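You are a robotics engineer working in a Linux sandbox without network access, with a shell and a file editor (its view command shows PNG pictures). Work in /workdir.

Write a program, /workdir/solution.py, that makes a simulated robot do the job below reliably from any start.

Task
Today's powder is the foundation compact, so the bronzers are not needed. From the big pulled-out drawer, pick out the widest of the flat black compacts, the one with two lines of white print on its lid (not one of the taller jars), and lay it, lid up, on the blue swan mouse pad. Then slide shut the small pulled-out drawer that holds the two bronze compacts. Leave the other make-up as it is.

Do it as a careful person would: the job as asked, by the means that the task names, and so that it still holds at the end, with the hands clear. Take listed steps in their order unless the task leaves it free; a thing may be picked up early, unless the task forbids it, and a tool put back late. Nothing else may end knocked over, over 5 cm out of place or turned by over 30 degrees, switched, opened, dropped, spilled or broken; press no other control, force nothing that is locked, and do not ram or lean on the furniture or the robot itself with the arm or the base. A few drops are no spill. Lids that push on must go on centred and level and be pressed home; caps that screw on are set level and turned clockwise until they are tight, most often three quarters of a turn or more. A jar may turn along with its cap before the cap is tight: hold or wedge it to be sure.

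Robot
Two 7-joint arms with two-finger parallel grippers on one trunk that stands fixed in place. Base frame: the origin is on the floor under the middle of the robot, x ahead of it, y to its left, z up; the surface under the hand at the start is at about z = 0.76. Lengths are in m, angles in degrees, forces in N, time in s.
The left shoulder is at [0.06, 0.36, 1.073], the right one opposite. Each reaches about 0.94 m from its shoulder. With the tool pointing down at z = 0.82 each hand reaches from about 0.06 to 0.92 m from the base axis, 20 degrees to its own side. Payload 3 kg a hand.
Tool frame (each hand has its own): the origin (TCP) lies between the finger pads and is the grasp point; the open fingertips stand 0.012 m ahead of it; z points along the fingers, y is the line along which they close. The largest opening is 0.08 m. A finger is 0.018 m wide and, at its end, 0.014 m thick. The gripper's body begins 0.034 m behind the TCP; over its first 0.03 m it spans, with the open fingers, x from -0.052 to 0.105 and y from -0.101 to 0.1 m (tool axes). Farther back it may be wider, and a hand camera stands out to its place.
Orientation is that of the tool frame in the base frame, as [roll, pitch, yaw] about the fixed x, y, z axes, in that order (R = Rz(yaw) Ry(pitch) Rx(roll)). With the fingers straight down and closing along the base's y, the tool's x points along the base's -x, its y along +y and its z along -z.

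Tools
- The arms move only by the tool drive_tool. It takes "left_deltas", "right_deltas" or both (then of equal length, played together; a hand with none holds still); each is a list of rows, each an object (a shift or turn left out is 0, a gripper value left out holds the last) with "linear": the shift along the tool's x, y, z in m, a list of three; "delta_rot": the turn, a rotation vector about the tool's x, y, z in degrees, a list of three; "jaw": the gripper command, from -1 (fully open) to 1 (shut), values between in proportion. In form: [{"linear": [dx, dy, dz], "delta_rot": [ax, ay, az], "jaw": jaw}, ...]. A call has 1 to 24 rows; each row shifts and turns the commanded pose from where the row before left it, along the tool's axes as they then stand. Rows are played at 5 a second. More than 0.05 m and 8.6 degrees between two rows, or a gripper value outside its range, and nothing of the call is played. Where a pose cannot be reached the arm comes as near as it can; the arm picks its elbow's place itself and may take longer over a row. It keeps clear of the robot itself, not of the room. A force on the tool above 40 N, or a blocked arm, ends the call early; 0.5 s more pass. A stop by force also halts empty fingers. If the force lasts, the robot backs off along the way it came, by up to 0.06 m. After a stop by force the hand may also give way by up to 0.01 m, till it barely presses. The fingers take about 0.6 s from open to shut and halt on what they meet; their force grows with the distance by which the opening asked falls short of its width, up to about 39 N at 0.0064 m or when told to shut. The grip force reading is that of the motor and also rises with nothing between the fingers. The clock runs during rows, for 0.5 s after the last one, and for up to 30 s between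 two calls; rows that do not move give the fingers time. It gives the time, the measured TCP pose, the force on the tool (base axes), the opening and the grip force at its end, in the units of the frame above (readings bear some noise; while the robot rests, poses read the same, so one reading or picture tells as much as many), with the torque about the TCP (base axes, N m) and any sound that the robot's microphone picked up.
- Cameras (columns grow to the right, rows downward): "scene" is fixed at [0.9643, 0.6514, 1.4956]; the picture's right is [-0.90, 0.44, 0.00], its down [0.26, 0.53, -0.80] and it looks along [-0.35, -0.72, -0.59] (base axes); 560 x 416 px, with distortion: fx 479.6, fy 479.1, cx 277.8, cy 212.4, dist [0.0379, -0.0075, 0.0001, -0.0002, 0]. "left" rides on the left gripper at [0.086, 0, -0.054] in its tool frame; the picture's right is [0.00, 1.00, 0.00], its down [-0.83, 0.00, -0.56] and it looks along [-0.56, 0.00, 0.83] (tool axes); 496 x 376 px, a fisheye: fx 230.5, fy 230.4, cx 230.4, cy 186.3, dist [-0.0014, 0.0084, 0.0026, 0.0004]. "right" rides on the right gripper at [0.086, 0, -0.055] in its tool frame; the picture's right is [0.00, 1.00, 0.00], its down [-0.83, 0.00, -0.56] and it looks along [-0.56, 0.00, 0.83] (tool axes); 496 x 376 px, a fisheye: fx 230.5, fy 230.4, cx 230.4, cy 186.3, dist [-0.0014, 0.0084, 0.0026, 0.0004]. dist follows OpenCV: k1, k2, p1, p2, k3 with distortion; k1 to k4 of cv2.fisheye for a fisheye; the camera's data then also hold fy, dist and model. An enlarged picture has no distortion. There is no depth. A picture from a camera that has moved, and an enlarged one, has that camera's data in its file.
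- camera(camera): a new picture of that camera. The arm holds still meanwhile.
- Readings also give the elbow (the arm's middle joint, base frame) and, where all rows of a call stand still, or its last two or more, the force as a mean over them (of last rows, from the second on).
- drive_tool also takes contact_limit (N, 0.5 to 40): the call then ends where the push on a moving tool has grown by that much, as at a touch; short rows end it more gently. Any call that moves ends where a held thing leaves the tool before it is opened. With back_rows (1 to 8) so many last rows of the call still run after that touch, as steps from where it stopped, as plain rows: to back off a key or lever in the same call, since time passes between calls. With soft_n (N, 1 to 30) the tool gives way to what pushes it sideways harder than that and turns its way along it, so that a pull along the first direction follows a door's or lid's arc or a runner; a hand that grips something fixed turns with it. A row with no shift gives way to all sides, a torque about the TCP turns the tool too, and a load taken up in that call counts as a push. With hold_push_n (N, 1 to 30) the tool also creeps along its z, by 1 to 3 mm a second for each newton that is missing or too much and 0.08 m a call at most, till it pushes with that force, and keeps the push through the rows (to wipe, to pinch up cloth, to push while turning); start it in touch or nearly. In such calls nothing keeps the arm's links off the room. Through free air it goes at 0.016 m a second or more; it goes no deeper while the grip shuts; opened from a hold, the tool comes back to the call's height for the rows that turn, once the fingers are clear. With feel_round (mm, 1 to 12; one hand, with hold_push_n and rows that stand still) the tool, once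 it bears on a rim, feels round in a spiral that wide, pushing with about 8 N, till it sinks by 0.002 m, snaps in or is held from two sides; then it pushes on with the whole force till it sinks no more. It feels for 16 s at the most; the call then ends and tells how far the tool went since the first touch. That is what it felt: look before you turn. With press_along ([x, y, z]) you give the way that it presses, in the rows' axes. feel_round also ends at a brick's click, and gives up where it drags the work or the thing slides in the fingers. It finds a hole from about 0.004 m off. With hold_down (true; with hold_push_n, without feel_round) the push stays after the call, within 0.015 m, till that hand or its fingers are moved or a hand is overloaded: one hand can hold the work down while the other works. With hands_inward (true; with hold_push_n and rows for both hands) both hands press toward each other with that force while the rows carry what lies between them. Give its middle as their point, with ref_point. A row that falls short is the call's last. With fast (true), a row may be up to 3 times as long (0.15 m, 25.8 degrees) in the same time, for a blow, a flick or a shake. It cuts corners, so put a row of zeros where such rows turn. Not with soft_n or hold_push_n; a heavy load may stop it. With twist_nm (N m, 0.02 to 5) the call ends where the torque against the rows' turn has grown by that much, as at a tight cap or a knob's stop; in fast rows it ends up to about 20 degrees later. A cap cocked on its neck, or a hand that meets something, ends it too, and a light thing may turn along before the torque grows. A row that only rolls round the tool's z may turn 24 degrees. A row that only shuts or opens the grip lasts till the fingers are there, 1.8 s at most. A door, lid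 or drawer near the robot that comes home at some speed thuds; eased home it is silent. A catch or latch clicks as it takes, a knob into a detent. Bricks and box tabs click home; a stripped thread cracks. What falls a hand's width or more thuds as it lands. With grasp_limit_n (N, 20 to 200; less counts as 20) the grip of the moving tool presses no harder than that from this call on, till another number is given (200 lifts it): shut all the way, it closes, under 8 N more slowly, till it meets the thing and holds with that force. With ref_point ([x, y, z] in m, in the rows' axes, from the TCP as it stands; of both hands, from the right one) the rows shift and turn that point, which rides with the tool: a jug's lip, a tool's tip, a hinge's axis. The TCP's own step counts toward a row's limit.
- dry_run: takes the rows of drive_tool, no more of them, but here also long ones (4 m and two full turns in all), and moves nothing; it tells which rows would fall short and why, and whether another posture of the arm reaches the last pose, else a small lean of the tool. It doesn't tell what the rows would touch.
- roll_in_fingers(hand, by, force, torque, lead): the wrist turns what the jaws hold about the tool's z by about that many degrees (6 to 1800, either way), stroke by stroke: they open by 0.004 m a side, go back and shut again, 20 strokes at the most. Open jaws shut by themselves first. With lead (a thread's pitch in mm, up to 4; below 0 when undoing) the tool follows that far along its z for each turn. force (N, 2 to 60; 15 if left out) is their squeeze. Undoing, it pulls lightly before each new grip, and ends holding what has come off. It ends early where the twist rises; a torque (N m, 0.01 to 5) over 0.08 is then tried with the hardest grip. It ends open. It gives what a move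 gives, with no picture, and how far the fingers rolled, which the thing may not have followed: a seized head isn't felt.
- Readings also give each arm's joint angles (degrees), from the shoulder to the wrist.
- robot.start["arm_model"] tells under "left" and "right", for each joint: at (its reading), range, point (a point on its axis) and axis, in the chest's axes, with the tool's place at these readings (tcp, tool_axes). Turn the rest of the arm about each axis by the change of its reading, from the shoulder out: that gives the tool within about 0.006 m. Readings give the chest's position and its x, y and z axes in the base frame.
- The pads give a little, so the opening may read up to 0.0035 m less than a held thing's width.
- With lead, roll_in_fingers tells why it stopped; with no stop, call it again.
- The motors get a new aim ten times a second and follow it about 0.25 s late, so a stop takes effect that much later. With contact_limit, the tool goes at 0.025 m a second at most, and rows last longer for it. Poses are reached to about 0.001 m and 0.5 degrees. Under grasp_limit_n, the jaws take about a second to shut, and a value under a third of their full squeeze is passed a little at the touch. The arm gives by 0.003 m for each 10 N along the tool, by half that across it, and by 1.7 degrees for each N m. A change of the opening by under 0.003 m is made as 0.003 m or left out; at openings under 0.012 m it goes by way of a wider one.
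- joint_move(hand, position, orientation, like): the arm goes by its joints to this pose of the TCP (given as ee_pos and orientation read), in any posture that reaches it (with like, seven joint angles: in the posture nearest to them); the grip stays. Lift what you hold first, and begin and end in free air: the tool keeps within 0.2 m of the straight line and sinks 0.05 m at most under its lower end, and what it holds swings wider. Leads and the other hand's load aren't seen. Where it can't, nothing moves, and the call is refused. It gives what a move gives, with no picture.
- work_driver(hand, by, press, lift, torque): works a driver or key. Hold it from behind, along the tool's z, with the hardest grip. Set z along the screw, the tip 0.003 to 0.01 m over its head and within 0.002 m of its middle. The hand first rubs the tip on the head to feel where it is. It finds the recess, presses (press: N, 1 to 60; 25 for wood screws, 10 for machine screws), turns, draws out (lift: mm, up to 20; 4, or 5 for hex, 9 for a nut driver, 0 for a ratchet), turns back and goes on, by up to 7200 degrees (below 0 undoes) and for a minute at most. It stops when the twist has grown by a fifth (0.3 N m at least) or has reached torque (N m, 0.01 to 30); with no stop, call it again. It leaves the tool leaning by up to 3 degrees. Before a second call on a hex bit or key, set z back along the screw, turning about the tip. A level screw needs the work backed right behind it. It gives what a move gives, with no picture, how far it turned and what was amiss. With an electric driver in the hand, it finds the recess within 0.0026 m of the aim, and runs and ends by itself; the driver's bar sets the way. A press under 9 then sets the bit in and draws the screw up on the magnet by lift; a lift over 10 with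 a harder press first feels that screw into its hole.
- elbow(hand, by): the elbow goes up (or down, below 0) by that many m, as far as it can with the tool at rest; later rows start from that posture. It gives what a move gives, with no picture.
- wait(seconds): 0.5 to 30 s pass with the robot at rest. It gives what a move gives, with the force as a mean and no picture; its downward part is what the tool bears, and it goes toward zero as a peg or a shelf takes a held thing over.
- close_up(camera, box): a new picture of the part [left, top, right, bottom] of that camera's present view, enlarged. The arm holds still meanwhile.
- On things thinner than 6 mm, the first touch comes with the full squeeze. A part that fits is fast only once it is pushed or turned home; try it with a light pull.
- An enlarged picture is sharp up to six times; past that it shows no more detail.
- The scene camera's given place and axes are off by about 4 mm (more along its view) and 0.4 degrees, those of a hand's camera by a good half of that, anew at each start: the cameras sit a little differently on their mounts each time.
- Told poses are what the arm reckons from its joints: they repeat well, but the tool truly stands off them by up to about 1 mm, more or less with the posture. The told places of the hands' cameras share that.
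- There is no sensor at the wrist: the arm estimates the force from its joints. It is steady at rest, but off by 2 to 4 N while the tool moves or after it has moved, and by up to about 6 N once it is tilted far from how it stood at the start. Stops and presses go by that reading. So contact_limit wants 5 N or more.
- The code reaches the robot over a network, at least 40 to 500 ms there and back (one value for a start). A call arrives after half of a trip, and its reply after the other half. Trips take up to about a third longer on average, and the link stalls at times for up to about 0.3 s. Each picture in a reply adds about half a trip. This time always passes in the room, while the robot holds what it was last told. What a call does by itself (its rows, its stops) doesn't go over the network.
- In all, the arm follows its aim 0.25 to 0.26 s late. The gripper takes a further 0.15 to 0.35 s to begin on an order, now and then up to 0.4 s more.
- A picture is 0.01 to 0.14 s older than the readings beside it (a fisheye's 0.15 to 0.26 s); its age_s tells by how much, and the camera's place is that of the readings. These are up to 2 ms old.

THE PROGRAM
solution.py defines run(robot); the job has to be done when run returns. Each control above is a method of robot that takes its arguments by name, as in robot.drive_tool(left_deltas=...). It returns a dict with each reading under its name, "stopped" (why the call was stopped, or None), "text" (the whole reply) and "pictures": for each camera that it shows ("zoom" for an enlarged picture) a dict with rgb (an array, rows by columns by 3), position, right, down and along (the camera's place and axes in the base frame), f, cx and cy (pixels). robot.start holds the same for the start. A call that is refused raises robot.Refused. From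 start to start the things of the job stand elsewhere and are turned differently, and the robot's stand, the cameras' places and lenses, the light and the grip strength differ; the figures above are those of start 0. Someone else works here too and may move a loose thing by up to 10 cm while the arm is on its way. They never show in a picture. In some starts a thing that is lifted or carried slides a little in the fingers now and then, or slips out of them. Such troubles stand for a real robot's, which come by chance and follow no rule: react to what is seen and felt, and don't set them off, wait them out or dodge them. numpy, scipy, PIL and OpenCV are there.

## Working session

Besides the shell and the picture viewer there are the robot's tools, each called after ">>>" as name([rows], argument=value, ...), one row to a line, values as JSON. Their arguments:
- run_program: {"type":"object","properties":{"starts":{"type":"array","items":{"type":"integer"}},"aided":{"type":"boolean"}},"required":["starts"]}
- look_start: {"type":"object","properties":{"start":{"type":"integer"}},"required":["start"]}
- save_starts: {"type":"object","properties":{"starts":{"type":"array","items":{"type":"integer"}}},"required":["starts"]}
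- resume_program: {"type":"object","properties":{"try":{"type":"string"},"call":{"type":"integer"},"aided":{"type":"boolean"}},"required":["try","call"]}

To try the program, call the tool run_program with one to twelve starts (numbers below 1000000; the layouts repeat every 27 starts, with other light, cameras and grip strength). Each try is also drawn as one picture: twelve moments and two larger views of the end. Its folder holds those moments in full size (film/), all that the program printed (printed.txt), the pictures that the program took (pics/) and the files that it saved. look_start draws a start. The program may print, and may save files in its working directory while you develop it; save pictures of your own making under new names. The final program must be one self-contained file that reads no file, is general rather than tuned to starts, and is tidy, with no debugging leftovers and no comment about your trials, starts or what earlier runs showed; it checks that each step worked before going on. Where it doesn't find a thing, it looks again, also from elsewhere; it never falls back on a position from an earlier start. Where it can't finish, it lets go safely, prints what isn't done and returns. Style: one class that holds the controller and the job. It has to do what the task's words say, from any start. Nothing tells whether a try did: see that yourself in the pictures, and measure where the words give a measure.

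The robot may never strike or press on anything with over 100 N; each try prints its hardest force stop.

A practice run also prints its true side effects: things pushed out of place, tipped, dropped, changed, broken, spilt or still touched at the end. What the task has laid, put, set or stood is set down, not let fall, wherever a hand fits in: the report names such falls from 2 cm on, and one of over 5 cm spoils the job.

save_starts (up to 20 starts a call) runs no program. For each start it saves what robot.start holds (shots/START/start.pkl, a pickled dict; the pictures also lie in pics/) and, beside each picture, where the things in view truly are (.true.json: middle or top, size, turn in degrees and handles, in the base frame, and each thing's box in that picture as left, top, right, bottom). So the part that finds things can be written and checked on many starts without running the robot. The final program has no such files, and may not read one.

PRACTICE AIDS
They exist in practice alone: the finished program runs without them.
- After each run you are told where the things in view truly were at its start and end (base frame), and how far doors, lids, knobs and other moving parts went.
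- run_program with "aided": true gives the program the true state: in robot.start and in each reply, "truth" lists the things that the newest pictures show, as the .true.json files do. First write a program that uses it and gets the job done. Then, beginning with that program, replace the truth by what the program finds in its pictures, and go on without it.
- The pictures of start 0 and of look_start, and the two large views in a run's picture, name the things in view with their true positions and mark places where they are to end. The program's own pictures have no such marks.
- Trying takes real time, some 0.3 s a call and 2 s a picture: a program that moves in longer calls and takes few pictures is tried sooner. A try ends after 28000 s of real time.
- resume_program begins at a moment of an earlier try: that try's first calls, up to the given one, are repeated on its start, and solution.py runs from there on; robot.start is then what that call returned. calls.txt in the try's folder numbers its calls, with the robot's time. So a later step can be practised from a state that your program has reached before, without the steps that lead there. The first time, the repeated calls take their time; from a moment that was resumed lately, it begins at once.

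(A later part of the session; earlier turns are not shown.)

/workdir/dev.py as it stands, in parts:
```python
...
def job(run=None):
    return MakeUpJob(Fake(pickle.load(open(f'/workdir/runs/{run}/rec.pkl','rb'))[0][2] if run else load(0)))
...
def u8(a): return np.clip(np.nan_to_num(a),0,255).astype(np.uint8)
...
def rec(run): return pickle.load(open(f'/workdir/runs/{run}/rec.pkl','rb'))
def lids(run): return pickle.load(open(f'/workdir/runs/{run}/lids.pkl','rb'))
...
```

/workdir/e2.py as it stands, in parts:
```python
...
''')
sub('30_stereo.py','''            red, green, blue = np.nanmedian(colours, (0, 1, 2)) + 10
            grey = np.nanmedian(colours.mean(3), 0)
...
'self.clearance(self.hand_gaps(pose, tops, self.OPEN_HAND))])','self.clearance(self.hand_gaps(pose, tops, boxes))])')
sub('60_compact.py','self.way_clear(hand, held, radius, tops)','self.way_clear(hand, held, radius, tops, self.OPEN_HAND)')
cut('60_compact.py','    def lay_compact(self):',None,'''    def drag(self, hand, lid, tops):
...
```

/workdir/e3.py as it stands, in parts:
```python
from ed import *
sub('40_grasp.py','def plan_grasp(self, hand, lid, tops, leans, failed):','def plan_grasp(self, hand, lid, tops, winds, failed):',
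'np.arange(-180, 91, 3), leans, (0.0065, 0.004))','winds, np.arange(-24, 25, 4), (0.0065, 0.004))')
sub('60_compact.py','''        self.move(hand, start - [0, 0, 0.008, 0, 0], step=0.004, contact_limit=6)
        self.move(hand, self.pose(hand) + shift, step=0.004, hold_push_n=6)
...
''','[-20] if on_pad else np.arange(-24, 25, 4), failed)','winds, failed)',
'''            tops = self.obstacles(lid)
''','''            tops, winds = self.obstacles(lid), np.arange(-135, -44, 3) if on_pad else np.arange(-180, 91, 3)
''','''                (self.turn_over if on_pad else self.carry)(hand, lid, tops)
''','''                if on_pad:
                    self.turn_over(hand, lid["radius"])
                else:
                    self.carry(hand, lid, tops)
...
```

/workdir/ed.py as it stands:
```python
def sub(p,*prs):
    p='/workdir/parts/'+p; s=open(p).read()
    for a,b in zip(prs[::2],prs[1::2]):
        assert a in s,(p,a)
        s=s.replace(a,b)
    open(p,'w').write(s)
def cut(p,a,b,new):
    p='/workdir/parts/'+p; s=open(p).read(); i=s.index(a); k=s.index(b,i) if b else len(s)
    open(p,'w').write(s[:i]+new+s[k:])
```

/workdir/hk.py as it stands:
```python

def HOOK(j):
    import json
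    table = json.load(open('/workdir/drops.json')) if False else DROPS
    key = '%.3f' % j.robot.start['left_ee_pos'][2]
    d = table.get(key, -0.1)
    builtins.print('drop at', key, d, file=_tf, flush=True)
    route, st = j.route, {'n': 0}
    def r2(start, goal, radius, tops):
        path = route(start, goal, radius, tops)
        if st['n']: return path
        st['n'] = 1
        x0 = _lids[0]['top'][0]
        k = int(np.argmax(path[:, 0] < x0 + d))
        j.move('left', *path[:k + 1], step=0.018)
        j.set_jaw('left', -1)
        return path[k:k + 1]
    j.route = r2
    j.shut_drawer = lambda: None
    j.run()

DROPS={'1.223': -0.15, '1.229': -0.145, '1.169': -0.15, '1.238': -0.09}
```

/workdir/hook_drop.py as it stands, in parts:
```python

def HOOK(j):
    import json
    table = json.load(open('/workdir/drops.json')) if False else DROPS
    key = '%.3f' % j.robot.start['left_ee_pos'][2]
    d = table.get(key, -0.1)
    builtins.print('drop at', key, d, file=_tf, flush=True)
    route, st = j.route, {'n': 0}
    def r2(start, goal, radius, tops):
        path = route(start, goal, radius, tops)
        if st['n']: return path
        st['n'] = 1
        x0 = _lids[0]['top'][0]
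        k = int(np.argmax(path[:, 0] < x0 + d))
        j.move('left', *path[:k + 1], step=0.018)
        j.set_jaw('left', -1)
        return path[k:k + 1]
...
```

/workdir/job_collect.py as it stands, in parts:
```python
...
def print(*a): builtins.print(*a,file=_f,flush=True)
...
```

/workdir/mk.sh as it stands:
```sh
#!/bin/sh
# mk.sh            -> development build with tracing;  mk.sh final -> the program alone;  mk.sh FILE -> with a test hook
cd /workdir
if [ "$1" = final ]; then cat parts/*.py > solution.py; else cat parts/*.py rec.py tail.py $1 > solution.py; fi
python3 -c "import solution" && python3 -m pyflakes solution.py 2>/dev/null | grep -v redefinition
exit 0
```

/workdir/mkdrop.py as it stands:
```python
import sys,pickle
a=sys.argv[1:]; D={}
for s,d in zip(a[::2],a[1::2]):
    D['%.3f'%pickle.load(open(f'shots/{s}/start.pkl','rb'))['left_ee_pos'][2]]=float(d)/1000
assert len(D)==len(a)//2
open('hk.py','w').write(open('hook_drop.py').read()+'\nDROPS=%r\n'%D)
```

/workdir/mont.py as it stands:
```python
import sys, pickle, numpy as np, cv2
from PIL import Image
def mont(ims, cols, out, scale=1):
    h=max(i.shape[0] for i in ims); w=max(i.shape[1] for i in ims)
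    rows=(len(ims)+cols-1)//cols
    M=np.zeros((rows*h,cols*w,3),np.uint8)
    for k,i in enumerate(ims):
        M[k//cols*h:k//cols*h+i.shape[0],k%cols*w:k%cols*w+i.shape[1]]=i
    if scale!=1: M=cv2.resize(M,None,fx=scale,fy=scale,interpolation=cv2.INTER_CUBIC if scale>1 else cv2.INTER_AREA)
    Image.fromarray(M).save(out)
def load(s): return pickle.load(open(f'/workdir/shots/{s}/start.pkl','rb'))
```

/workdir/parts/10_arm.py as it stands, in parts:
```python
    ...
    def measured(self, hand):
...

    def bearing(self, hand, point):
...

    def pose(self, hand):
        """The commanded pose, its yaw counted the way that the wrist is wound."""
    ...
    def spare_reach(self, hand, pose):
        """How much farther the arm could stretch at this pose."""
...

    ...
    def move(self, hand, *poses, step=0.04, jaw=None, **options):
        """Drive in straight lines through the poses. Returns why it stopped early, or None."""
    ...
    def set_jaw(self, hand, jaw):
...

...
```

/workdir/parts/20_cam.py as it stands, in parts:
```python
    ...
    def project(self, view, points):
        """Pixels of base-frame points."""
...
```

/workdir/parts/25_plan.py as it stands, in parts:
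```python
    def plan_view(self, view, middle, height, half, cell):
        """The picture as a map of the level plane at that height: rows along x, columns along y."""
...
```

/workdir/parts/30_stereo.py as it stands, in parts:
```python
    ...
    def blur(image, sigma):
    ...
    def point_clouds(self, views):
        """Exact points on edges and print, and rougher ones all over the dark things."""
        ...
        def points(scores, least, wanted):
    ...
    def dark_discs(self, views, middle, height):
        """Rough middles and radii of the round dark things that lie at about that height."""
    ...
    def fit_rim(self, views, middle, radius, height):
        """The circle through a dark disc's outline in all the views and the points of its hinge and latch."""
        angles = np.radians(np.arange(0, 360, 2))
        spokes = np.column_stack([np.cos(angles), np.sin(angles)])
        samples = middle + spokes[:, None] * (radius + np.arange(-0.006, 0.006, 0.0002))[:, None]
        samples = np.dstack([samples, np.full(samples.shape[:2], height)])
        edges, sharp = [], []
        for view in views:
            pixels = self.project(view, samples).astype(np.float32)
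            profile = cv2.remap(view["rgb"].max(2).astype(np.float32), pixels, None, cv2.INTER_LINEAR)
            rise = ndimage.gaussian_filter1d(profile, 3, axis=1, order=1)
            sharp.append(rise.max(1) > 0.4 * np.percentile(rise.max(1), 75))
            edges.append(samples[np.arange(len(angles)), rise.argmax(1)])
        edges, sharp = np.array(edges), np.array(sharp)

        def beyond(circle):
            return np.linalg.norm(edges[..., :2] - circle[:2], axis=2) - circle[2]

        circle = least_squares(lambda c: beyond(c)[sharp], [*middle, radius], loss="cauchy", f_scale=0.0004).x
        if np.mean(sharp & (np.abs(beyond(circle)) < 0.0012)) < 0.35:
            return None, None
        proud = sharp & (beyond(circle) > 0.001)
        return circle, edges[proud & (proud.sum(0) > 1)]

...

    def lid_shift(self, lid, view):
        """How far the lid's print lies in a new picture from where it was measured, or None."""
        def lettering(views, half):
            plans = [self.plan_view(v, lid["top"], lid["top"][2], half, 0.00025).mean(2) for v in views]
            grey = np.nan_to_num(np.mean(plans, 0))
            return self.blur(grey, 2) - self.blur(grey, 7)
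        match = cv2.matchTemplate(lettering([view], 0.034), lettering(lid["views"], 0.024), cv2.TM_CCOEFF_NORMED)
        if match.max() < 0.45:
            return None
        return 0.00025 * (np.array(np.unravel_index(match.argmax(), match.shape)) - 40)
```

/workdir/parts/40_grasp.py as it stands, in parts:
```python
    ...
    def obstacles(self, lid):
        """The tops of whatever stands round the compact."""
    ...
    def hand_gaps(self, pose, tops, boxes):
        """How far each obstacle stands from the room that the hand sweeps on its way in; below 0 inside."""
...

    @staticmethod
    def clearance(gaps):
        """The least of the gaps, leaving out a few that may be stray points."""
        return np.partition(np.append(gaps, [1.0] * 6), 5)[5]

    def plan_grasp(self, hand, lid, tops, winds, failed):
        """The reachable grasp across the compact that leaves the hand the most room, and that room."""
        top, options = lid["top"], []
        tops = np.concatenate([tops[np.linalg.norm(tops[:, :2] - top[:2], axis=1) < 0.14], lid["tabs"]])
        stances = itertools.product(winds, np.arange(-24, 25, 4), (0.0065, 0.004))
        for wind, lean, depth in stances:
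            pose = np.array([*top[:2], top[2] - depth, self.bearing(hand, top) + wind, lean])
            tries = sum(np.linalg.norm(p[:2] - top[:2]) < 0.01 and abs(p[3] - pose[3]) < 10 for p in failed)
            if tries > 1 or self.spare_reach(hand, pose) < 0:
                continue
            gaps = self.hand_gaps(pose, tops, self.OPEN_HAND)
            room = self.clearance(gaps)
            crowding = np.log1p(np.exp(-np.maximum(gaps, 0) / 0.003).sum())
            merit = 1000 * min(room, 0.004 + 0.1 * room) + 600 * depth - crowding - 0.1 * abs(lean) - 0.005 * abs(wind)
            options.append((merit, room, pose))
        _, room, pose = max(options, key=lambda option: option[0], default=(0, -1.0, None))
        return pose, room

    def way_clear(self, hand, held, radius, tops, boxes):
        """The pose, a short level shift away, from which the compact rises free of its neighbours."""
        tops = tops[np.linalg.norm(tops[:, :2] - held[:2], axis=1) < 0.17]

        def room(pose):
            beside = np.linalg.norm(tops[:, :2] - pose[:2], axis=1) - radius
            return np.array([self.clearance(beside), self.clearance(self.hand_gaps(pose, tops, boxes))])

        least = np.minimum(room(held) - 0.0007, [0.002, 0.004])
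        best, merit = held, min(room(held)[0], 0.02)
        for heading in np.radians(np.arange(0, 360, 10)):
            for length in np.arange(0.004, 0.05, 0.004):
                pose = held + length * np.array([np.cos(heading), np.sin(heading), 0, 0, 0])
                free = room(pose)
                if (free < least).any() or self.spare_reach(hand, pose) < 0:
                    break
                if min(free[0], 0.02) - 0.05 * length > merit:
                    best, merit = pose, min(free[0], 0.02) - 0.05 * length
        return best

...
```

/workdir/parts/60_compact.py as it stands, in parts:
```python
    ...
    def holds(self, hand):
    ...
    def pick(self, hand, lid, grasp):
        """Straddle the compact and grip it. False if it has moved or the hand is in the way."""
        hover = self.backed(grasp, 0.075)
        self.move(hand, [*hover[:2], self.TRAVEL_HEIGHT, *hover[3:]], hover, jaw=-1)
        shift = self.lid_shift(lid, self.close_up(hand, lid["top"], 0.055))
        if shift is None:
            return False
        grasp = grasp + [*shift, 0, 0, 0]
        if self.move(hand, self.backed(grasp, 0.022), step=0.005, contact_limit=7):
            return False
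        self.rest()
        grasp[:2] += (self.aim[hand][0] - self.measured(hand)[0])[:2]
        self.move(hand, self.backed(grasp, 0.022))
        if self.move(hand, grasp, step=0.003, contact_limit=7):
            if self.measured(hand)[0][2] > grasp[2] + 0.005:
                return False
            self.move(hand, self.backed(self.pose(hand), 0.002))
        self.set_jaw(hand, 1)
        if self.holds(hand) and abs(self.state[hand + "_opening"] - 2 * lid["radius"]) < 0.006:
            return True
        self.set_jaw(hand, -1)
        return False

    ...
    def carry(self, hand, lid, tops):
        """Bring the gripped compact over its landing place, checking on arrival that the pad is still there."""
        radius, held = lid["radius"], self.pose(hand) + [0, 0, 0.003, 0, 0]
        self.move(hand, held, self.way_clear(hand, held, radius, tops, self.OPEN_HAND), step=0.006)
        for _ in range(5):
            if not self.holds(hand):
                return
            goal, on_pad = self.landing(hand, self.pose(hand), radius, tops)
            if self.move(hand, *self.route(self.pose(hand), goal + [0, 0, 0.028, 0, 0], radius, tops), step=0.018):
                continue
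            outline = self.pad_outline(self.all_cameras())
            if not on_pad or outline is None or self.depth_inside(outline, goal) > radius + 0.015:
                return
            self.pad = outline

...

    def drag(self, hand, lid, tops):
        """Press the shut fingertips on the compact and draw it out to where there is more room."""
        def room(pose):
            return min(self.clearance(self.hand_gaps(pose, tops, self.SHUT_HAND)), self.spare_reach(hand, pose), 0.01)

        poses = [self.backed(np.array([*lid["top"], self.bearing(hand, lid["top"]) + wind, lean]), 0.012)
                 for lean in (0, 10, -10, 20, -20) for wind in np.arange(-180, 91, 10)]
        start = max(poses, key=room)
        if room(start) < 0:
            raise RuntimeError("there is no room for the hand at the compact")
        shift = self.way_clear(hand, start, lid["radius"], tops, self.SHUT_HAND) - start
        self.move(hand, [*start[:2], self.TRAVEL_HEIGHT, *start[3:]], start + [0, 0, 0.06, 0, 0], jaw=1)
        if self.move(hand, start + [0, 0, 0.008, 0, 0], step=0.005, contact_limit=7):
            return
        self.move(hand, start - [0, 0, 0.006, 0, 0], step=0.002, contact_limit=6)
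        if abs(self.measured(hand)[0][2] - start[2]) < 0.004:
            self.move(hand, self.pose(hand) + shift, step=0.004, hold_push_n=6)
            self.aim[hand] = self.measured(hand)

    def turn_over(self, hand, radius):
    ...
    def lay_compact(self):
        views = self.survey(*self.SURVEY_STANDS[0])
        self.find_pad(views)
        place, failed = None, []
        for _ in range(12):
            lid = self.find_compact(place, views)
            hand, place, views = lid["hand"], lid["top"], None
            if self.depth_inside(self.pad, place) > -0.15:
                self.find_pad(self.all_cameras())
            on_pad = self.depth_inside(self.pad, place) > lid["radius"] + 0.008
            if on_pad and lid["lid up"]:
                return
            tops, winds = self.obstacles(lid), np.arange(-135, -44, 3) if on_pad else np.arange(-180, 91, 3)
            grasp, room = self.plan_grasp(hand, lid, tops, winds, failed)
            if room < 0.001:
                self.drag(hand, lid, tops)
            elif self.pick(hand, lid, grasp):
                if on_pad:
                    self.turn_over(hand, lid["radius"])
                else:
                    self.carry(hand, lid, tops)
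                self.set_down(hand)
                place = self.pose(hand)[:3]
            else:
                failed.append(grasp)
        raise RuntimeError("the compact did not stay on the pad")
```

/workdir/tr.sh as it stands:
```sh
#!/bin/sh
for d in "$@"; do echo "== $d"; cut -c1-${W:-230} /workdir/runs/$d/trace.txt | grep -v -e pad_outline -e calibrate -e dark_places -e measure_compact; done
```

View /workdir/v/a.png

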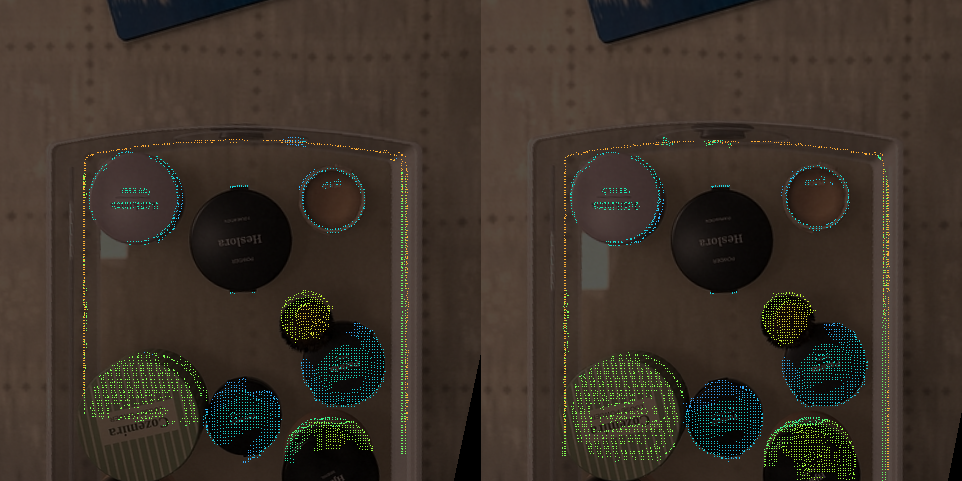

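```bash
cd /workdir && cat > e4.py <<'E'
from ed import *
sub('40_grasp.py','''        """The least of the gaps, leaving out a few that may be stray points."""
        return np.partition(np.append(gaps, [1.0] * 6), 5)[5]''','''        """The least of the gaps but one, which may be a stray point."""
        return np.partition(np.append(gaps, [1.0, 1.0]), 1)[1]''')
cut('40_grasp.py','    def way_clear(','    @staticmethod\n    def off_line','''    def free_shifts(self, hand, start, radius, tops, boxes, spacing):
        """Short level shifts that brush nothing, each with the room round the compact at its end."""
        tops = tops[np.linalg.norm(tops[:, :2] - start[:2], axis=1) < 0.18]

        def room(pose):
            beside = np.linalg.norm(tops[:, :2] - pose[:2], axis=1) - radius
            return np.array([self.clearance(beside), self.clearance(self.hand_gaps(pose, tops, boxes))])

        least = np.minimum(room(start) - 0.0007, [0.002, 0.004])
        yield np.zeros(5), room(start)[0]
        for heading in np.radians(np.arange(0, 360, 10)):
            for length in np.arange(spacing, 0.061, spacing):
                shift = length * np.array([np.cos(heading), np.sin(heading), 0, 0, 0])
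                free = room(start + shift)
                if (free < least).any() or self.spare_reach(hand, start + shift) < 0:
                    break
                yield shift, free[0]

    def way_clear(self, hand, held, radius, tops):
        """The pose, a short level shift away, from which the compact rises free of its neighbours."""
        shifts = self.free_shifts(hand, held, radius, tops, self.OPEN_HAND, 0.004)
        return held + max(shifts, key=lambda s: min(s[1], 0.02) - 0.1 * np.linalg.norm(s[0]))[0]

    def way_out(self, hand, start, lid, tops):
        """The level shift after which the hand has the most room to grasp the compact."""
        def merit(shift):
            moved = dict(lid, top=lid["top"] + shift[:3], tabs=lid["tabs"] + shift[:3])
            room = self.plan_grasp(hand, moved, tops, np.arange(-180, 91, 12), [])[1]
            return min(room, 0.008) - 0.02 * np.linalg.norm(shift)

        shifts = sorted(self.free_shifts(hand, start, lid["radius"], tops, self.SHUT_HAND, 0.012),
                        key=lambda s: -s[1])
        return max((shift for shift, _ in shifts[:16]), key=merit)

''')
sub('60_compact.py','self.way_clear(hand, held, radius, tops, self.OPEN_HAND)','self.way_clear(hand, held, radius, tops)',
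'shift = self.way_clear(hand, start, lid["radius"], tops, self.SHUT_HAND) - start','shift = self.way_out(hand, start, lid, tops)',
'''        self.set_jaw(hand, 1)
        self.move(hand, *([x, y, self.PAD_TOP + radius + 0.015, yaw, lean] for lean in (-48, 34)), step=0.01)
''','''        self.set_jaw(hand, 1)
        if self.holds(hand):
            self.move(hand, *([x, y, self.PAD_TOP + radius + 0.015, yaw, lean] for lean in (-48, 34)), step=0.01)
''','''            tops, winds = self.obstacles(lid), np.arange(-135, -44, 3) if on_pad else np.arange(-180, 91, 3)
''','''            tops, winds = self.obstacles(lid), np.arange(-180, 91, 3)
            if on_pad:
                # It will stand on the part of its edge midway between the fingers: no tab may be there.
                across = (lid["tabs"] - place)[:, [1, 0, 2]] * [-1, 1, 1] + place
                lid["tabs"], winds = np.concatenate([lid["tabs"], across]), np.arange(-135, -44, 3)
''')
E
python3 e4.py
cat > t1.py <<'E'
from dev import *
for run in sorted(glob.glob('runs/01[6-8]_*')+glob.glob('runs/021*')):
    run=run[5:]; j=job(run); l=lids(run)[0]; tops=j.obstacles(l)
    g,room=j.plan_grasp('left',l,tops,np.arange(-180,91,3),[])
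    w=j.way_clear('left',g+[0,0,.003,0,0],l['radius'],tops)
    print(run,(g-[*l['top'],0,0])[2:].round(4),round(room,4),((w-g)[:2]*1e3).round(),end=' | ')
print()
for run,k in (('021_start17',1),('021_start17',2),('018_start14',1),('017_start14',1),('017_start12',1)):
    j=job(run); l=lids(run)[k]; tops=j.obstacles(l); t=time.time()
    g,room=j.plan_grasp('left',l,tops,np.arange(-180,91,3),[])
    s=j.way_out('left',np.array([*l['top']+[0,0,.012],-185,0]),l,tops)
    m=dict(l,top=l['top']+s[:3],tabs=l['tabs']+s[:3])
    print(run,g[3:],room,s[:2],j.plan_grasp('left',m,tops,np.arange(-180,91,3),[]),time.time()-t)
E
python3 t1.py
```

```text
016_start11 [ -0.0065 -48.9475   0.    ] 0.005 [-18. -15.] | 016_start12 [ -0.0065 -47.96     0.    ] 0.0056 [-18. -15.] | 016_start14 [ -0.0065 -48.9426   0.    ] 0.0051 [-18. -15.] | 016_start15 [ -0.0065 -47.3388   0.    ] 0.0054 [-18. -15.] | 016_start16 [ -0.0065 -47.5494   0.    ] 0.0054 [-21. -18.] | 016_start17 [ -0.0065 -48.8612   0.    ] 0.005 [-18. -15.] | 016_start18 [ -0.0065 -47.988    0.    ] 0.0047 [-18. -15.] | 016_start20 [ -0.0065 -46.6798   4.    ] 0.0049 [-21. -18.] | 017_start12 [ -0.0065 -47.9523   0.    ] 0.0056 [-18. -15.] | 017_start14 [ -0.0065 -48.9241   0.    ] 0.0054 [-18. -15.] | 017_start16 [ -0.0065 -47.5378   0.    ] 0.0053 [-21. -18.] | 017_start17 [ -0.0065 -48.8496   0.    ] 0.0046 [-18. -15.] | 017_start18 [ -0.0065 -47.9745   0.    ] 0.0042 [-21. -18.] | 017_start20 [ -0.0065 -46.682    4.    ] 0.0043 [-21. -18.] | 018_start14 [ -0.0065 -48.9456   0.    ] 0.0049 [-18. -15.] | 018_start15 [ -0.0065 -47.3253   0.    ] 0.0058 [-21. -18.] | 018_start18 [ -0.0065 -47.9835   0.    ] 0.0049 [-18. -15.] | 021_start15 [ -0.0065 -47.3399   0.    ] 0.0042 [-21. -18.] | 021_start16 [ -0.0065 -47.5393   0.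    ] 0.0053 [-18. -15.] | 021_start17 [ -0.0065 -48.8507   0.    ] 0.0048 [-18. -15.] | 021_start18 [ -0.0065 -47.9809   0.    ] 0.0047 [-21. -18.] | 
021_start17 [ 20.5425 -12.    ] -0.004111650504868965 [0.048 0.   ] (array([   0.7267,    0.0786,    0.787 , -163.884 ,    0.    ]), np.float64(0.010240256752170059)) 7.925332307815552
021_start17 [-173.5192    0.    ] 0.00029579566651093646 [ 0.0092 -0.0077] (array([   0.7166,    0.0705,    0.7865, -152.791 ,    0.    ]), np.float64(0.008619081129404842)) 8.550166368484497
018_start14 [ 29.5182 -24.    ] -0.0005809217981126852 [0.036 0.   ] (array([   0.7233,    0.0744,    0.7868, -167.2981,    0.    ]), np.float64(0.010316566203442772)) 7.693707704544067
017_start14 [-24.7445 -20.    ] -0.004543029355952667 [0.048 0.   ] (array([   0.7277,    0.0744,    0.7872, -161.1592,    0.    ]), np.float64(0.011507831350532608)) 7.451056480407715
017_start12 [-158.6148    0.    ] 0.005425836979129982 [0.0113 0.0041] (array([   0.668 ,    0.0249,    0.7865, -169.8604,    0.    ]), np.float64(0.009047813646012374)) 8.644132614135742
```

```bash
cd /workdir && python3 - <<'E'
from ed import *
sub('60_compact.py','if room < 0.001:','if room < 0.002:')
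s=open('hook_drop.py').read()
s=s.replace("d = table.get(key, -0.1)","d, side = table.get(key)").replace("j.move('left', *path[:k + 1], step=0.018)","j.move('left', *path[:k + 1], path[k] + [0, side, 0, 0, 0], step=0.018)").replace("return path[k:k + 1]","return [path[k] + [0, side, 0, 0, 0]]")
open('hook_drop.py','w').write(s)
s=open('mkdrop.py').read().replace("=float(d)/1000","=[float(x)/1000 for x in (d+',0').split(',')[:2]]")
open('mkdrop.py','w').write(s)
E
python3 mkdrop.py 12 -80,-18 20 -80,22 16 -150 17 -90 && ./mk.sh hk.py
```

```text
(no output)
```

>>> run_program(starts=[12,20,16,17], aided=true)

```text
start 12: the program ran to its end; ended at 176 s after 103 calls; force stops 0; side effects: big unit drawer1 was changed; picture: runs/022_start12/film.png
truly, at the start (base frame, m): large black compact middle [0.718, 0.025, 0.778], turned -88.0 degrees; swan mouse pad top [0.349, -0.006, 0.764], turned -93.0 degrees; upper narrow unit middle drawer middle [0.852, -0.206, 1.008], slid to 0.15 (shut 0.0, open 0.176); sunny bronzer compact lid middle [0.828, -0.177, 1.011], turned to -0.0 degrees (shut 0.0, open 115.0); sunny bronzer compact middle [0.828, -0.177, 1.001], turned -78.0 degrees; amber bronzer compact lid middle [0.888, -0.235, 1.011], turned to -0.0 degrees (shut 0.0, open 115.0); amber bronzer compact middle [0.888, -0.235, 1.001], turned -78.0 degrees; lipstick middle [0.947, -0.247, 1.058], turned -75.0 degrees; little peach compact lid middle [0.624, 0.097, 0.783], turned to -0.0 degrees (shut 0.0, open 115.0)
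truly, at the end (base frame, m): large black compact middle [0.35, -0.005, 0.77], turned -90.0 degrees; swan mouse pad top [0.349, -0.007, 0.764], turned -93.0 degrees; upper narrow unit middle drawer middle [0.852, -0.206, 1.008], slid to 0.15 (shut 0.0, open 0.176)
truly, parts that move: upper narrow unit middle drawer slides from 0 (shut) to 176 (open) mm: 150 at the start, 150 to 150 on the way, 150 at the end; sunny bronzer compact lid turns from 0 (shut) to 115 (open) degrees: -0 at the start, -0 to -0 on the way, -0 at the end; amber bronzer compact lid turns from 0 (shut) to 115 (open) degrees: -0 at the start, -0 to -0 on the way, -0 at the end; little peach compact lid turns from 0 (shut) to 115 (open) degrees: -0 at the start, -0 to -0 on the way, -0 at the end; lilac compact lid turns from 0 (shut) to 115 (open) degrees: -0 at the start, -0 to -0 on the way, -0 at the end; large black compact lid turns from 0 (shut) to 115 (open) degrees: -0 at the start, -0 to 0.1 on the way, -0 at the end; large unit bottom drawer slides from 0 (shut) to 306 (open) mm: 301 at the start, 284.7 to 301 on the way, 284.7 at the end; grey compact lid turns from 0 (shut) to 115 (open) degrees: -0 at the start, -0 to -0 on the way, -0 at the end

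start 20: the program ran to its end; ended at 202 s after 110 calls; force stops 0; side effects: none; picture: runs/022_start20/film.png
truly, at the start (base frame, m): large black compact middle [0.718, 0.125, 0.778], turned -88.0 degrees; swan mouse pad top [0.432, 0.089, 0.764], turned 21.0 degrees; upper narrow unit middle drawer middle [0.852, -0.106, 1.008], slid to 0.15 (shut 0.0, open 0.176); sunny bronzer compact lid middle [0.828, -0.077, 1.011], turned to -0.0 degrees (shut 0.0, open 115.0); sunny bronzer compact middle [0.828, -0.077, 1.001], turned -78.0 degrees; amber bronzer compact lid middle [0.888, -0.135, 1.011], turned to -0.0 degrees (shut 0.0, open 115.0); amber bronzer compact middle [0.888, -0.135, 1.001], turned -78.0 degrees; lipstick middle [0.947, -0.147, 1.058], turned -75.0 degrees; lipstick middle [0.954, -0.091, 1.058], turned -101.0 degrees; lipstick cap middle [0.963, -0.143, 1.058], turned -75.0 degrees; nail polish cap middle [0.937, -0.293, 0.961], turned -67.0 degrees; nail polish cap middle [0.931, -0.332, 0.961], turned -73.0 degrees; lipstick middle [0.95, -0.058, 1.058], turned -95.0 degrees; lipstick cap middle [0.971, -0.095, 1.058], turned -101.0 degrees; brush rinse bottle cap middle [0.918, -0.222, 0.913], turned -90.0 degrees; stopwatch middle [0.572, -0.217, 0.769], turned -93.0 degrees
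truly, at the end (base frame, m): large black compact middle [0.438, 0.087, 0.77], turned -86.0 degrees; swan mouse pad top [0.432, 0.089, 0.764], turned 21.0 degrees; upper narrow unit middle drawer middle [0.852, -0.106, 1.008], slid to 0.15 (shut 0.0, open 0.176)
truly, parts that move: upper narrow unit middle drawer slides from 0 (shut) to 176 (open) mm: 150 at the start, 150 to 150 on the way, 150 at the end; sunny bronzer compact lid turns from 0 (shut) to 115 (open) degrees: -0 at the start, -0 to -0 on the way, -0 at the end; amber bronzer compact lid turns from 0 (shut) to 115 (open) degrees: -0 at the start, -0 to -0 on the way, -0 at the end; little peach compact lid turns from 0 (shut) to 115 (open) degrees: -0 at the start, -0 to -0 on the way, -0 at the end; lilac compact lid turns from 0 (shut) to 115 (open) degrees: -0 at the start, -0 to -0 on the way, -0 at the end; large black compact lid turns from 0 (shut) to 115 (open) degrees: -0 at the start, -0 to 0.1 on the way, -0 at the end; large unit bottom drawer slides from 0 (shut) to 306 (open) mm: 301 at the start, 300.3 to 301 on the way, 300.3 at the end; grey compact lid turns from 0 (shut) to 115 (open) degrees: -0 at the start, -0 to -0 on the way, -0 at the end

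start 16: the program ran to its end; ended at 277 s after 158 calls; force stops 0; side effects: none; picture: runs/022_start16/film.png
truly, at the start (base frame, m): large black compact middle [0.718, 0.225, 0.778], turned -88.0 degrees; swan mouse pad top [0.348, 0.123, 0.764], turned 159.0 degrees; upper narrow unit middle drawer middle [0.852, -0.006, 1.008], slid to 0.15 (shut 0.0, open 0.176); sunny bronzer compact lid middle [0.828, 0.023, 1.011], turned to -0.0 degrees (shut 0.0, open 115.0); sunny bronzer compact middle [0.828, 0.023, 1.001], turned -78.0 degrees; amber bronzer compact lid middle [0.888, -0.036, 1.011], turned to -0.0 degrees (shut 0.0, open 115.0); amber bronzer compact middle [0.888, -0.036, 1.001], turned -78.0 degrees; lipstick middle [0.947, -0.047, 1.058], turned -75.0 degrees; nail polish cap middle [0.931, -0.232, 0.961], turned -73.0 degrees; little peach compact lid middle [0.624, 0.297, 0.783], turned to -0.0 degrees (shut 0.0, open 115.0); stopwatch middle [0.572, -0.117, 0.769], turned -94.0 degrees; nail polish cap middle [0.937, -0.193, 0.961], turned -67.0 degrees; kabuki brush middle [0.713, 0.277, 0.801], turned -90.0 degrees; perfume roller cap middle [0.931, 0.168, 1.009], turned 96.0 degrees
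truly, at the end (base frame, m): large black compact middle [0.359, 0.119, 0.77], turned 39.0 degrees; swan mouse pad top [0.349, 0.127, 0.764], turned 159.0 degrees; upper narrow unit middle drawer middle [0.852, -0.006, 1.008], slid to 0.15 (shut 0.0, open 0.176)
truly, parts that move: upper narrow unit middle drawer slides from 0 (shut) to 176 (open) mm: 150 at the start, 150 to 150 on the way, 150 at the end; sunny bronzer compact lid turns from 0 (shut) to 115 (open) degrees: -0 at the start, -0 to -0 on the way, -0 at the end; amber bronzer compact lid turns from 0 (shut) to 115 (open) degrees: -0 at the start, -0 to -0 on the way, -0 at the end; little peach compact lid turns from 0 (shut) to 115 (open) degrees: -0 at the start, -0 to -0 on the way, -0 at the end; lilac compact lid turns from 0 (shut) to 115 (open) degrees: -0 at the start, -0 to -0 on the way, -0 at the end; large black compact lid turns from 0 (shut) to 115 (open) degrees: -0 at the start, -0 to -0 on the way, -0 at the end; large unit bottom drawer slides from 0 (shut) to 306 (open) mm: 301 at the start, 300.7 to 301 on the way, 300.7 at the end; grey compact lid turns from 0 (shut) to 115 (open) degrees: -0 at the start, -0 to -0 on the way, -0 at the end

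start 17: the program ran to its end; ended at 214 s after 111 calls; force stops 0; side effects: none; picture: runs/022_start17/film.png
truly, at the start (base frame, m): large black compact middle [0.768, 0.075, 0.778], turned -88.0 degrees; swan mouse pad top [0.422, 0.033, 0.764], turned 15.0 degrees; upper narrow unit middle drawer middle [0.902, -0.156, 1.008], slid to 0.15 (shut 0.0, open 0.176); sunny bronzer compact lid middle [0.878, -0.127, 1.011], turned to -0.0 degrees (shut 0.0, open 115.0); sunny bronzer compact middle [0.878, -0.127, 1.001], turned -78.0 degrees; stopwatch middle [0.622, -0.267, 0.769], turned -93.0 degrees; stopwatch lanyard middle [0.574, -0.26, 0.762]; amber bronzer compact lid middle [0.938, -0.185, 1.011], turned to -0.0 degrees (shut 0.0, open 115.0); whistle middle [0.589, -0.215, 0.769], turned -100.0 degrees; amber bronzer compact middle [0.938, -0.185, 1.001], turned -78.0 degrees; stopwatch lanyard middle [0.583, -0.189, 0.763]; knotted lanyard hank middle [0.618, -0.182, 0.767], turned -98.0 degrees; lipstick middle [0.997, -0.197, 1.058], turned -75.0 degrees
truly, at the end (base frame, m): large black compact middle [0.415, 0.027, 0.77], turned -94.0 degrees; swan mouse pad top [0.422, 0.033, 0.764], turned 15.0 degrees; upper narrow unit middle drawer middle [0.902, -0.156, 1.008], slid to 0.15 (shut 0.0, open 0.176)
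truly, parts that move: upper narrow unit middle drawer slides from 0 (shut) to 176 (open) mm: 150 at the start, 150 to 150 on the way, 150 at the end; sunny bronzer compact lid turns from 0 (shut) to 115 (open) degrees: -0 at the start, -0 to -0 on the way, -0 at the end; amber bronzer compact lid turns from 0 (shut) to 115 (open) degrees: -0 at the start, -0 to -0 on the way, -0 at the end; little peach compact lid turns from 0 (shut) to 115 (open) degrees: -0 at the start, -0 to -0 on the way, -0 at the end; lilac compact lid turns from 0 (shut) to 115 (open) degrees: -0 at the start, -0 to -0 on the way, -0 at the end; large black compact lid turns from 0 (shut) to 115 (open) degrees: -0 at the start, -0 to 0.2 on the way, -0 at the end; grey compact lid turns from 0 (shut) to 115 (open) degrees: -0 at the start, -0 to -0 on the way, -0 at the end; large unit bottom drawer slides from 0 (shut) to 306 (open) mm: 301 at the start, 299.6 to 301.5 on the way, 299.6 at the end
```

```bash
cd /workdir && python3 ev.py $(ls runs | tail -4) | cut -c1-150 | head -70
```

```text
022_start12 104 
   35l hold  tcp[-1, -1, 787] c[-1, -1, 778] t0
   38l free  tcp[-83, -19, 867] c[-79, -5, 778] t0
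   58l free  the force on the tool c tcp[-78, -4, 807] c[-79, -5, 778] t0
   78l hold  tcp[-44, -6, 785] c[-44, -6, 778] t0
   86l hold  the force on the tool c tcp[-369, -30, 777] c[-368, -30, 770] t0
   87l free  tcp[-368, -30, 777] c[-368, -30, 769] t0
022_start16 159 
   33l hold  tcp[0, 1, 787] c[0, 0, 778] t0
   36l free  tcp[-150, -1, 865] c[-207, -2, 775] t180
   74l hold  tcp[-208, -3, 775] c[-207, -3, 775] t180
   81l hold  the force on the tool c tcp[-374, -106, 778] c[-374, -105, 779] t180
   82l free  tcp[-374, -106, 778] c[-374, -105, 779] t180
   101l free  the force on the tool c tcp[-375, -105, 797] c[-374, -105, 779] t180
   126l hold  tcp[-356, -94, 776] c[-356, -94, 779] t179
   127l free  tcp[-357, -94, 776] c[-356, -94, 779] t180
   129l hold  tcp[-356, -93, 779] c[-356, -90, 779] t180
   131l hold  the force on the tool c tcp[-356, -94, 806] c[-357, -94, 803] t92
   133l hold  the force on the tool c tcp[-356, -94, 806] c[-357, -94, 803] t92
   134l free  tcp[-356, -94, 806] c[-355, -92, 802] t89
   137l hold  tcp[-359, -107, 806] c[-357, -91, 802] t89
   139l hold  the force on the tool c tcp[-358, -104, 790] c[-359, -106, 774] t6
   141l hold  the force on the tool c tcp[-358, -104, 789] c[-359, -106, 773] t4
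   142l free  tcp[-358, -104, 789] c[-359, -106, 770] t0
022_start17 112 
   34l hold  tcp[-1, 0, 790] c[0, -1, 778] t0
   37l free  tcp[-91, 3, 870] c[-96, 5, 778] t0
   57l free  the force on the tool c tcp[-92, 5, 807] c[-96, 5, 778] t0
   86l hold  tcp[-49, -4, 785] c[-50, -4, 778] t0
   94l hold  the force on the tool c tcp[-353, -48, 777] c[-353, -48, 770] t0
   95l free  tcp[-353, -48, 777] c[-353, -48, 770] t0
022_start20 111 
   33l hold  tcp[-1, 1, 787] c[0, 0, 778] t0
   36l free  tcp[-79, 10, 865] c[-79, 9, 778] t0
   60l free  the force on the tool c tcp[-75, 7, 805] c[-79, 9, 778] t0
   83l free  the force on the tool c tcp[-56, 13, 785] c[-56, 12, 778] t0
   85l hold  tcp[-56, 13, 787] c[-56, 13, 778] t0
   93l hold  the force on the tool c tcp[-280, -38, 782] c[-280, -38, 770] t0
   94l free  tcp[-280, -38, 782] c[-280, -38, 770] t0
```

```bash
cd /workdir && W=110 ./tr.sh 022_start16 | grep -e plan_grasp -e drag | sed -n '3p;20,24p'; cat > t4.py <<'E'
from dev import *
ims=[]
for run,k in (('022_start16',2),('022_start16',3),('021_start18',2),('022_start12',2)):
    j=job(run); l=lids(run)[k]; tops=j.obstacles(l); print(len(tops),len(l['tabs']),l['top'])
    im=u8(j.plan_view(l['views'][0],l['top'],l['top'][2]-0.006,0.075,0.0006))
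    for P,c in ((tops,(255,0,0)),(l['tabs'],(0,255,0))):
        ij=np.round((P[:,:2]-l['top'][:2]+0.075)/0.0006).astype(int); m=((ij>=0)&(ij<len(im))).all(1); im[ij[m,0],ij[m,1]]=c
    ims.append(im)
mont(ims,4,'v/a.png')
E
python3 t4.py
```

```text
97 160.9 plan_grasp [[0.3435, 0.12, 0.778, -121.2475, 0.0],0.0009]
102 178.1 drag None
118 203.4 plan_grasp [[0.3597, 0.1319, 0.7778, -97.2717, 0.0],0.0177]
348 100 [0.3435 0.12   0.7845]
244 8 [0.3597 0.1319 0.7843]
244 75 [0.3147 0.0117 0.7839]
3426 38 [0.6742 0.0192 0.793 ]
```

View /workdir/v/a.png

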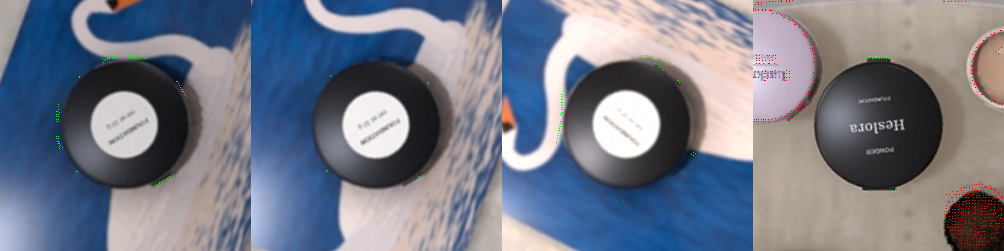

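```bash
cd /workdir && cat > t8.py <<'E'
from dev import *
import re
def by_rim(j,l):
    a=np.radians(np.arange(0,360,2)); sp=np.column_stack([np.cos(a),np.sin(a)])
    S=l['top'][:2]+sp[:,None]*(l['radius']+np.arange(0.0006,0.0021,0.0003))[:,None]
    S=np.dstack([S,np.full(S.shape[:2],l['top'][2]-0.009)])
    b=np.mean([np.log(cv2.remap(v['rgb'].max(2).astype(np.float32),j.project(v,S).astype(np.float32),None,cv2.INTER_LINEAR)+25) for v in l['views']],(0,2))
    dip=ndimage.uniform_filter1d(b,25,mode='wrap')-ndimage.uniform_filter1d(b,11,mode='wrap')
    return 2*np.argmax(dip.reshape(2,-1).min(0)+0.5*dip.reshape(2,-1).sum(0))
def by_print(j,l):
    g=np.mean([j.plan_view(v,l['top'],l['top'][2],0.025,0.0005).mean(2) for v in l['views']],0)
    ink=np.abs(j.blur(g,0.7)-j.blur(g,2))
    r=np.hypot(*np.mgrid[-50:51,-50:51]); m=r<(48 if l['lid up'] else 29)
    ink=(ink-ink[m].mean())*m
    gx,gy=np.gradient(j.blur(ink.astype(np.float32),3.5))
    return np.degrees(np.angle(((gx+1j*gy)**2).sum())/2)
E1=[]
for run in sorted(glob.glob('runs/01[678]_*')+glob.glob('runs/02[12]*')):
    run=run[5:]; j=job(run); R=rec(run)
    idx=[int(x.split()[0]) for x in open(f'runs/{run}/trace.txt') if 'measure_compact {' in x]
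    for i,l in zip(idx,lids(run)):
        c=[t for t in R[i][2].get('truth') or [] if t['name']=='large black compact']
        if not c: continue
        c=c[0]; l['lid up']=c.get('tilt',0)<90; yaw=c.get('turn',c.get('yaw'))
        w=lambda e:(e+90)%180-90
        E1.append((l['lid up'],l['top'][2]>0.789,w(by_rim(j,l)-yaw-90),w(by_print(j,l)-yaw-90)))
E1=np.array(E1)
for up in (1,0):
  for dr in (1,0):
    e=E1[(E1[:,0]==up)&(E1[:,1]==dr)][:,2:]
    print('up',up,'drawer',dr,len(e),'median',np.median(e,0),'max',np.abs(e).max(0),'n>8',(np.abs(e)>8).sum(0))
print(E1[E1[:,0]==0][:,2:].round().T)
E
python3 t8.py
```

```text
up 1 drawer 1 44 median [4.     3.5618] max [4.     4.6182] n>8 [0 0]
up 1 drawer 0 23 median [0.     3.7171] max [89.      5.2086] n>8 [11  0]
up 0 drawer 1 1 median [-4.     -1.0181] max [4.     1.0181] n>8 [0 0]
up 0 drawer 0 14 median [-1.5    -0.4224] max [86.      1.4017] n>8 [7 0]
[[ -4. -22.   4.  54.   3. -17.   3.  -5.   3. -35.   2. -82.   4. -56. -86.]
 [ -1.  -1.   0.   1.  -1.  -0.   0.   0.  -1.  -0.  -1.  -1.  -1.  -1.   0.]]
```

```bash
cd /workdir && cat > e5.py <<'E'
from ed import *
sub('30_stereo.py','"""The circle through a dark disc\'s outline in all the views and the points of its hinge and latch."""','"""The circle through a dark disc\'s outline in all the views, or None."""')
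cut('30_stereo.py','        edges, sharp = np.array(edges), np.array(sharp)','    def lid_shift(','''        edges = np.array(edges)[np.array(sharp)]

        def beyond(circle):
            return np.linalg.norm(edges[:, :2] - circle[:2], axis=1) - circle[2]

        circle = least_squares(beyond, [*middle, radius], loss="cauchy", f_scale=0.0004).x
        return circle if np.sum(np.abs(beyond(circle)) < 0.0012) > 0.35 * len(angles) * len(views) else None

    def read_face(self, views, top):
        """Whether the lid is up (the underside has a broad white label), and the heading across the lines
        of print, along which the hinge and the latch stand out."""
        greys = np.nan_to_num([self.plan_view(view, top, top[2], 0.025, 0.0005).mean(2) for view in views])
        least = greys.min(0)
        lid_up = np.mean(least > 2 * np.percentile(least, 30) + 40) < 0.25
        ink = np.abs(self.blur(greys.mean(0), 0.7) - self.blur(greys.mean(0), 2))
        printed = np.hypot(*np.mgrid[-50:51, -50:51]) < (48 if lid_up else 29)
        along_x, along_y = np.gradient(self.blur((ink - ink[printed].mean()) * printed, 3.5))
        return lid_up, np.degrees(np.angle(np.sum((along_x + 1j * along_y) ** 2)) / 2)

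    def black_lids(self, views):
        """Each round black thing under the views: the middle of its top, its radius and how it lies."""
        lids, eye = [], np.mean([view["position"] for view in views], 0)
        cloud, solids = self.point_clouds(views)
        for middle, radius in self.dark_discs(views, eye, self.TABLE + 0.02):
            distance = np.linalg.norm(cloud[:, :2] - middle, axis=1)
            rim, face = cloud[np.abs(distance - radius) < 0.004, 2], cloud[distance < 0.65 * radius, 2]
            circle = self.fit_rim(views, middle, radius, np.median(rim)) if len(rim) > 40 else None
            if circle is None:
                continue
            top = np.array([*circle[:2], np.median(face) if len(face) > 30 else np.median(rim) + 0.007])
            colours = np.array([self.plan_view(view, top, top[2], 0.65 * circle[2], 0.001) for view in views])
            red, green, blue = np.nanmedian(colours, (0, 1, 2)) + 10
            if red < 1.35 * min(green, blue):
                lid_up, hinge = self.read_face(views, top)
                lids.append({"top": top, "radius": circle[2], "lid up": lid_up, "hinge": hinge,
                             "views": views, "cloud": cloud, "solids": solids})
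        return lids

''')
cut('40_grasp.py','    def plan_grasp(','    def free_shifts(','''    def grasp_yaws(self, hand, lid, turning):
        """Headings at which the fingers miss the hinge and the latch. To turn the compact over, these must
        also lie clear of the edge that it will stand on, and the wrist needs room to swing."""
        yaws = self.bearing(hand, lid["top"]) + (np.arange(-135, -44, 3) if turning else np.arange(-180, 91, 3))
        off_hinge = np.abs((yaws - lid["hinge"]) % 180 - 90)
        return yaws[(off_hinge > 37) & (off_hinge < 62) if turning else off_hinge > 34]

    def plan_grasp(self, hand, top, tops, yaws, failed=()):
        """The reachable grasp across the compact that leaves the hand the most room, and that room."""
        tops, options = tops[np.linalg.norm(tops[:, :2] - top[:2], axis=1) < 0.14], []
        for yaw, lean, depth in itertools.product(yaws, np.arange(-24, 25, 4), (0.0065, 0.004)):
            pose = np.array([*top[:2], top[2] - depth, yaw, lean])
            tries = sum(np.linalg.norm(other[:2] - top[:2]) < 0.01 and abs(other[3] - yaw) < 10 for other in failed)
            if tries > 1 or self.spare_reach(hand, pose) < 0:
                continue
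            gaps = self.hand_gaps(pose, tops, self.OPEN_HAND)
            room = self.clearance(gaps)
            crowding = np.log1p(np.exp(-np.maximum(gaps, 0) / 0.003).sum())
            strain = 0.1 * abs(lean) + 0.005 * abs(yaw - self.bearing(hand, top))
            options.append((1000 * min(room, 0.004 + 0.1 * room) + 600 * depth - crowding - strain, room, pose))
        _, room, pose = max(options, key=lambda option: option[0], default=(0, -1.0, None))
        return pose, room

''')
sub('40_grasp.py','''            moved = dict(lid, top=lid["top"] + shift[:3], tabs=lid["tabs"] + shift[:3])
            room = self.plan_grasp(hand, moved, tops, np.arange(-180, 91, 12), [])[1]
''','''            room = self.plan_grasp(hand, lid["top"] + shift[:3], tops, self.grasp_yaws(hand, lid, False)[::3])[1]
''')
cut('60_compact.py','            tops, winds = self.obstacles(lid)','            elif self.pick','''            tops = self.obstacles(lid)
            grasp, room = self.plan_grasp(hand, place, tops, self.grasp_yaws(hand, lid, on_pad), failed)
            if room < 0.002:
                self.drag(hand, lid, tops, press)
                press += 0.0004
''')
sub('60_compact.py','place, failed = None, []','place, failed, press = None, [], 0.0006','def drag(self, hand, lid, tops):','def drag(self, hand, lid, tops, press):',
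'''        """Press the shut fingertips on the compact and draw it out to where there is more room."""''',
'''        """Draw the compact out to where there is more room, with the shut fingertips pressed on it by press
        metres: lightly, or the drawer would slide along."""''',
'''        if abs(self.measured(hand)[0][2] - start[2]) < 0.004:
            self.move(hand, self.pose(hand) + shift, step=0.004, hold_push_n=6)
            self.aim[hand] = self.measured(hand)
''','''        if abs(self.measured(hand)[0][2] - start[2]) < 0.004:
            pressed = self.pose(hand) - [0, 0, press, 0, 0]
            self.move(hand, pressed, pressed + shift, step=0.004, contact_limit=8)
''')
E
python3 e5.py; python3 mkdrop.py 12 -85 20 -70,-40 16 -150 17 -90 && ./mk.sh hk.py
```

```text
(no output)
```

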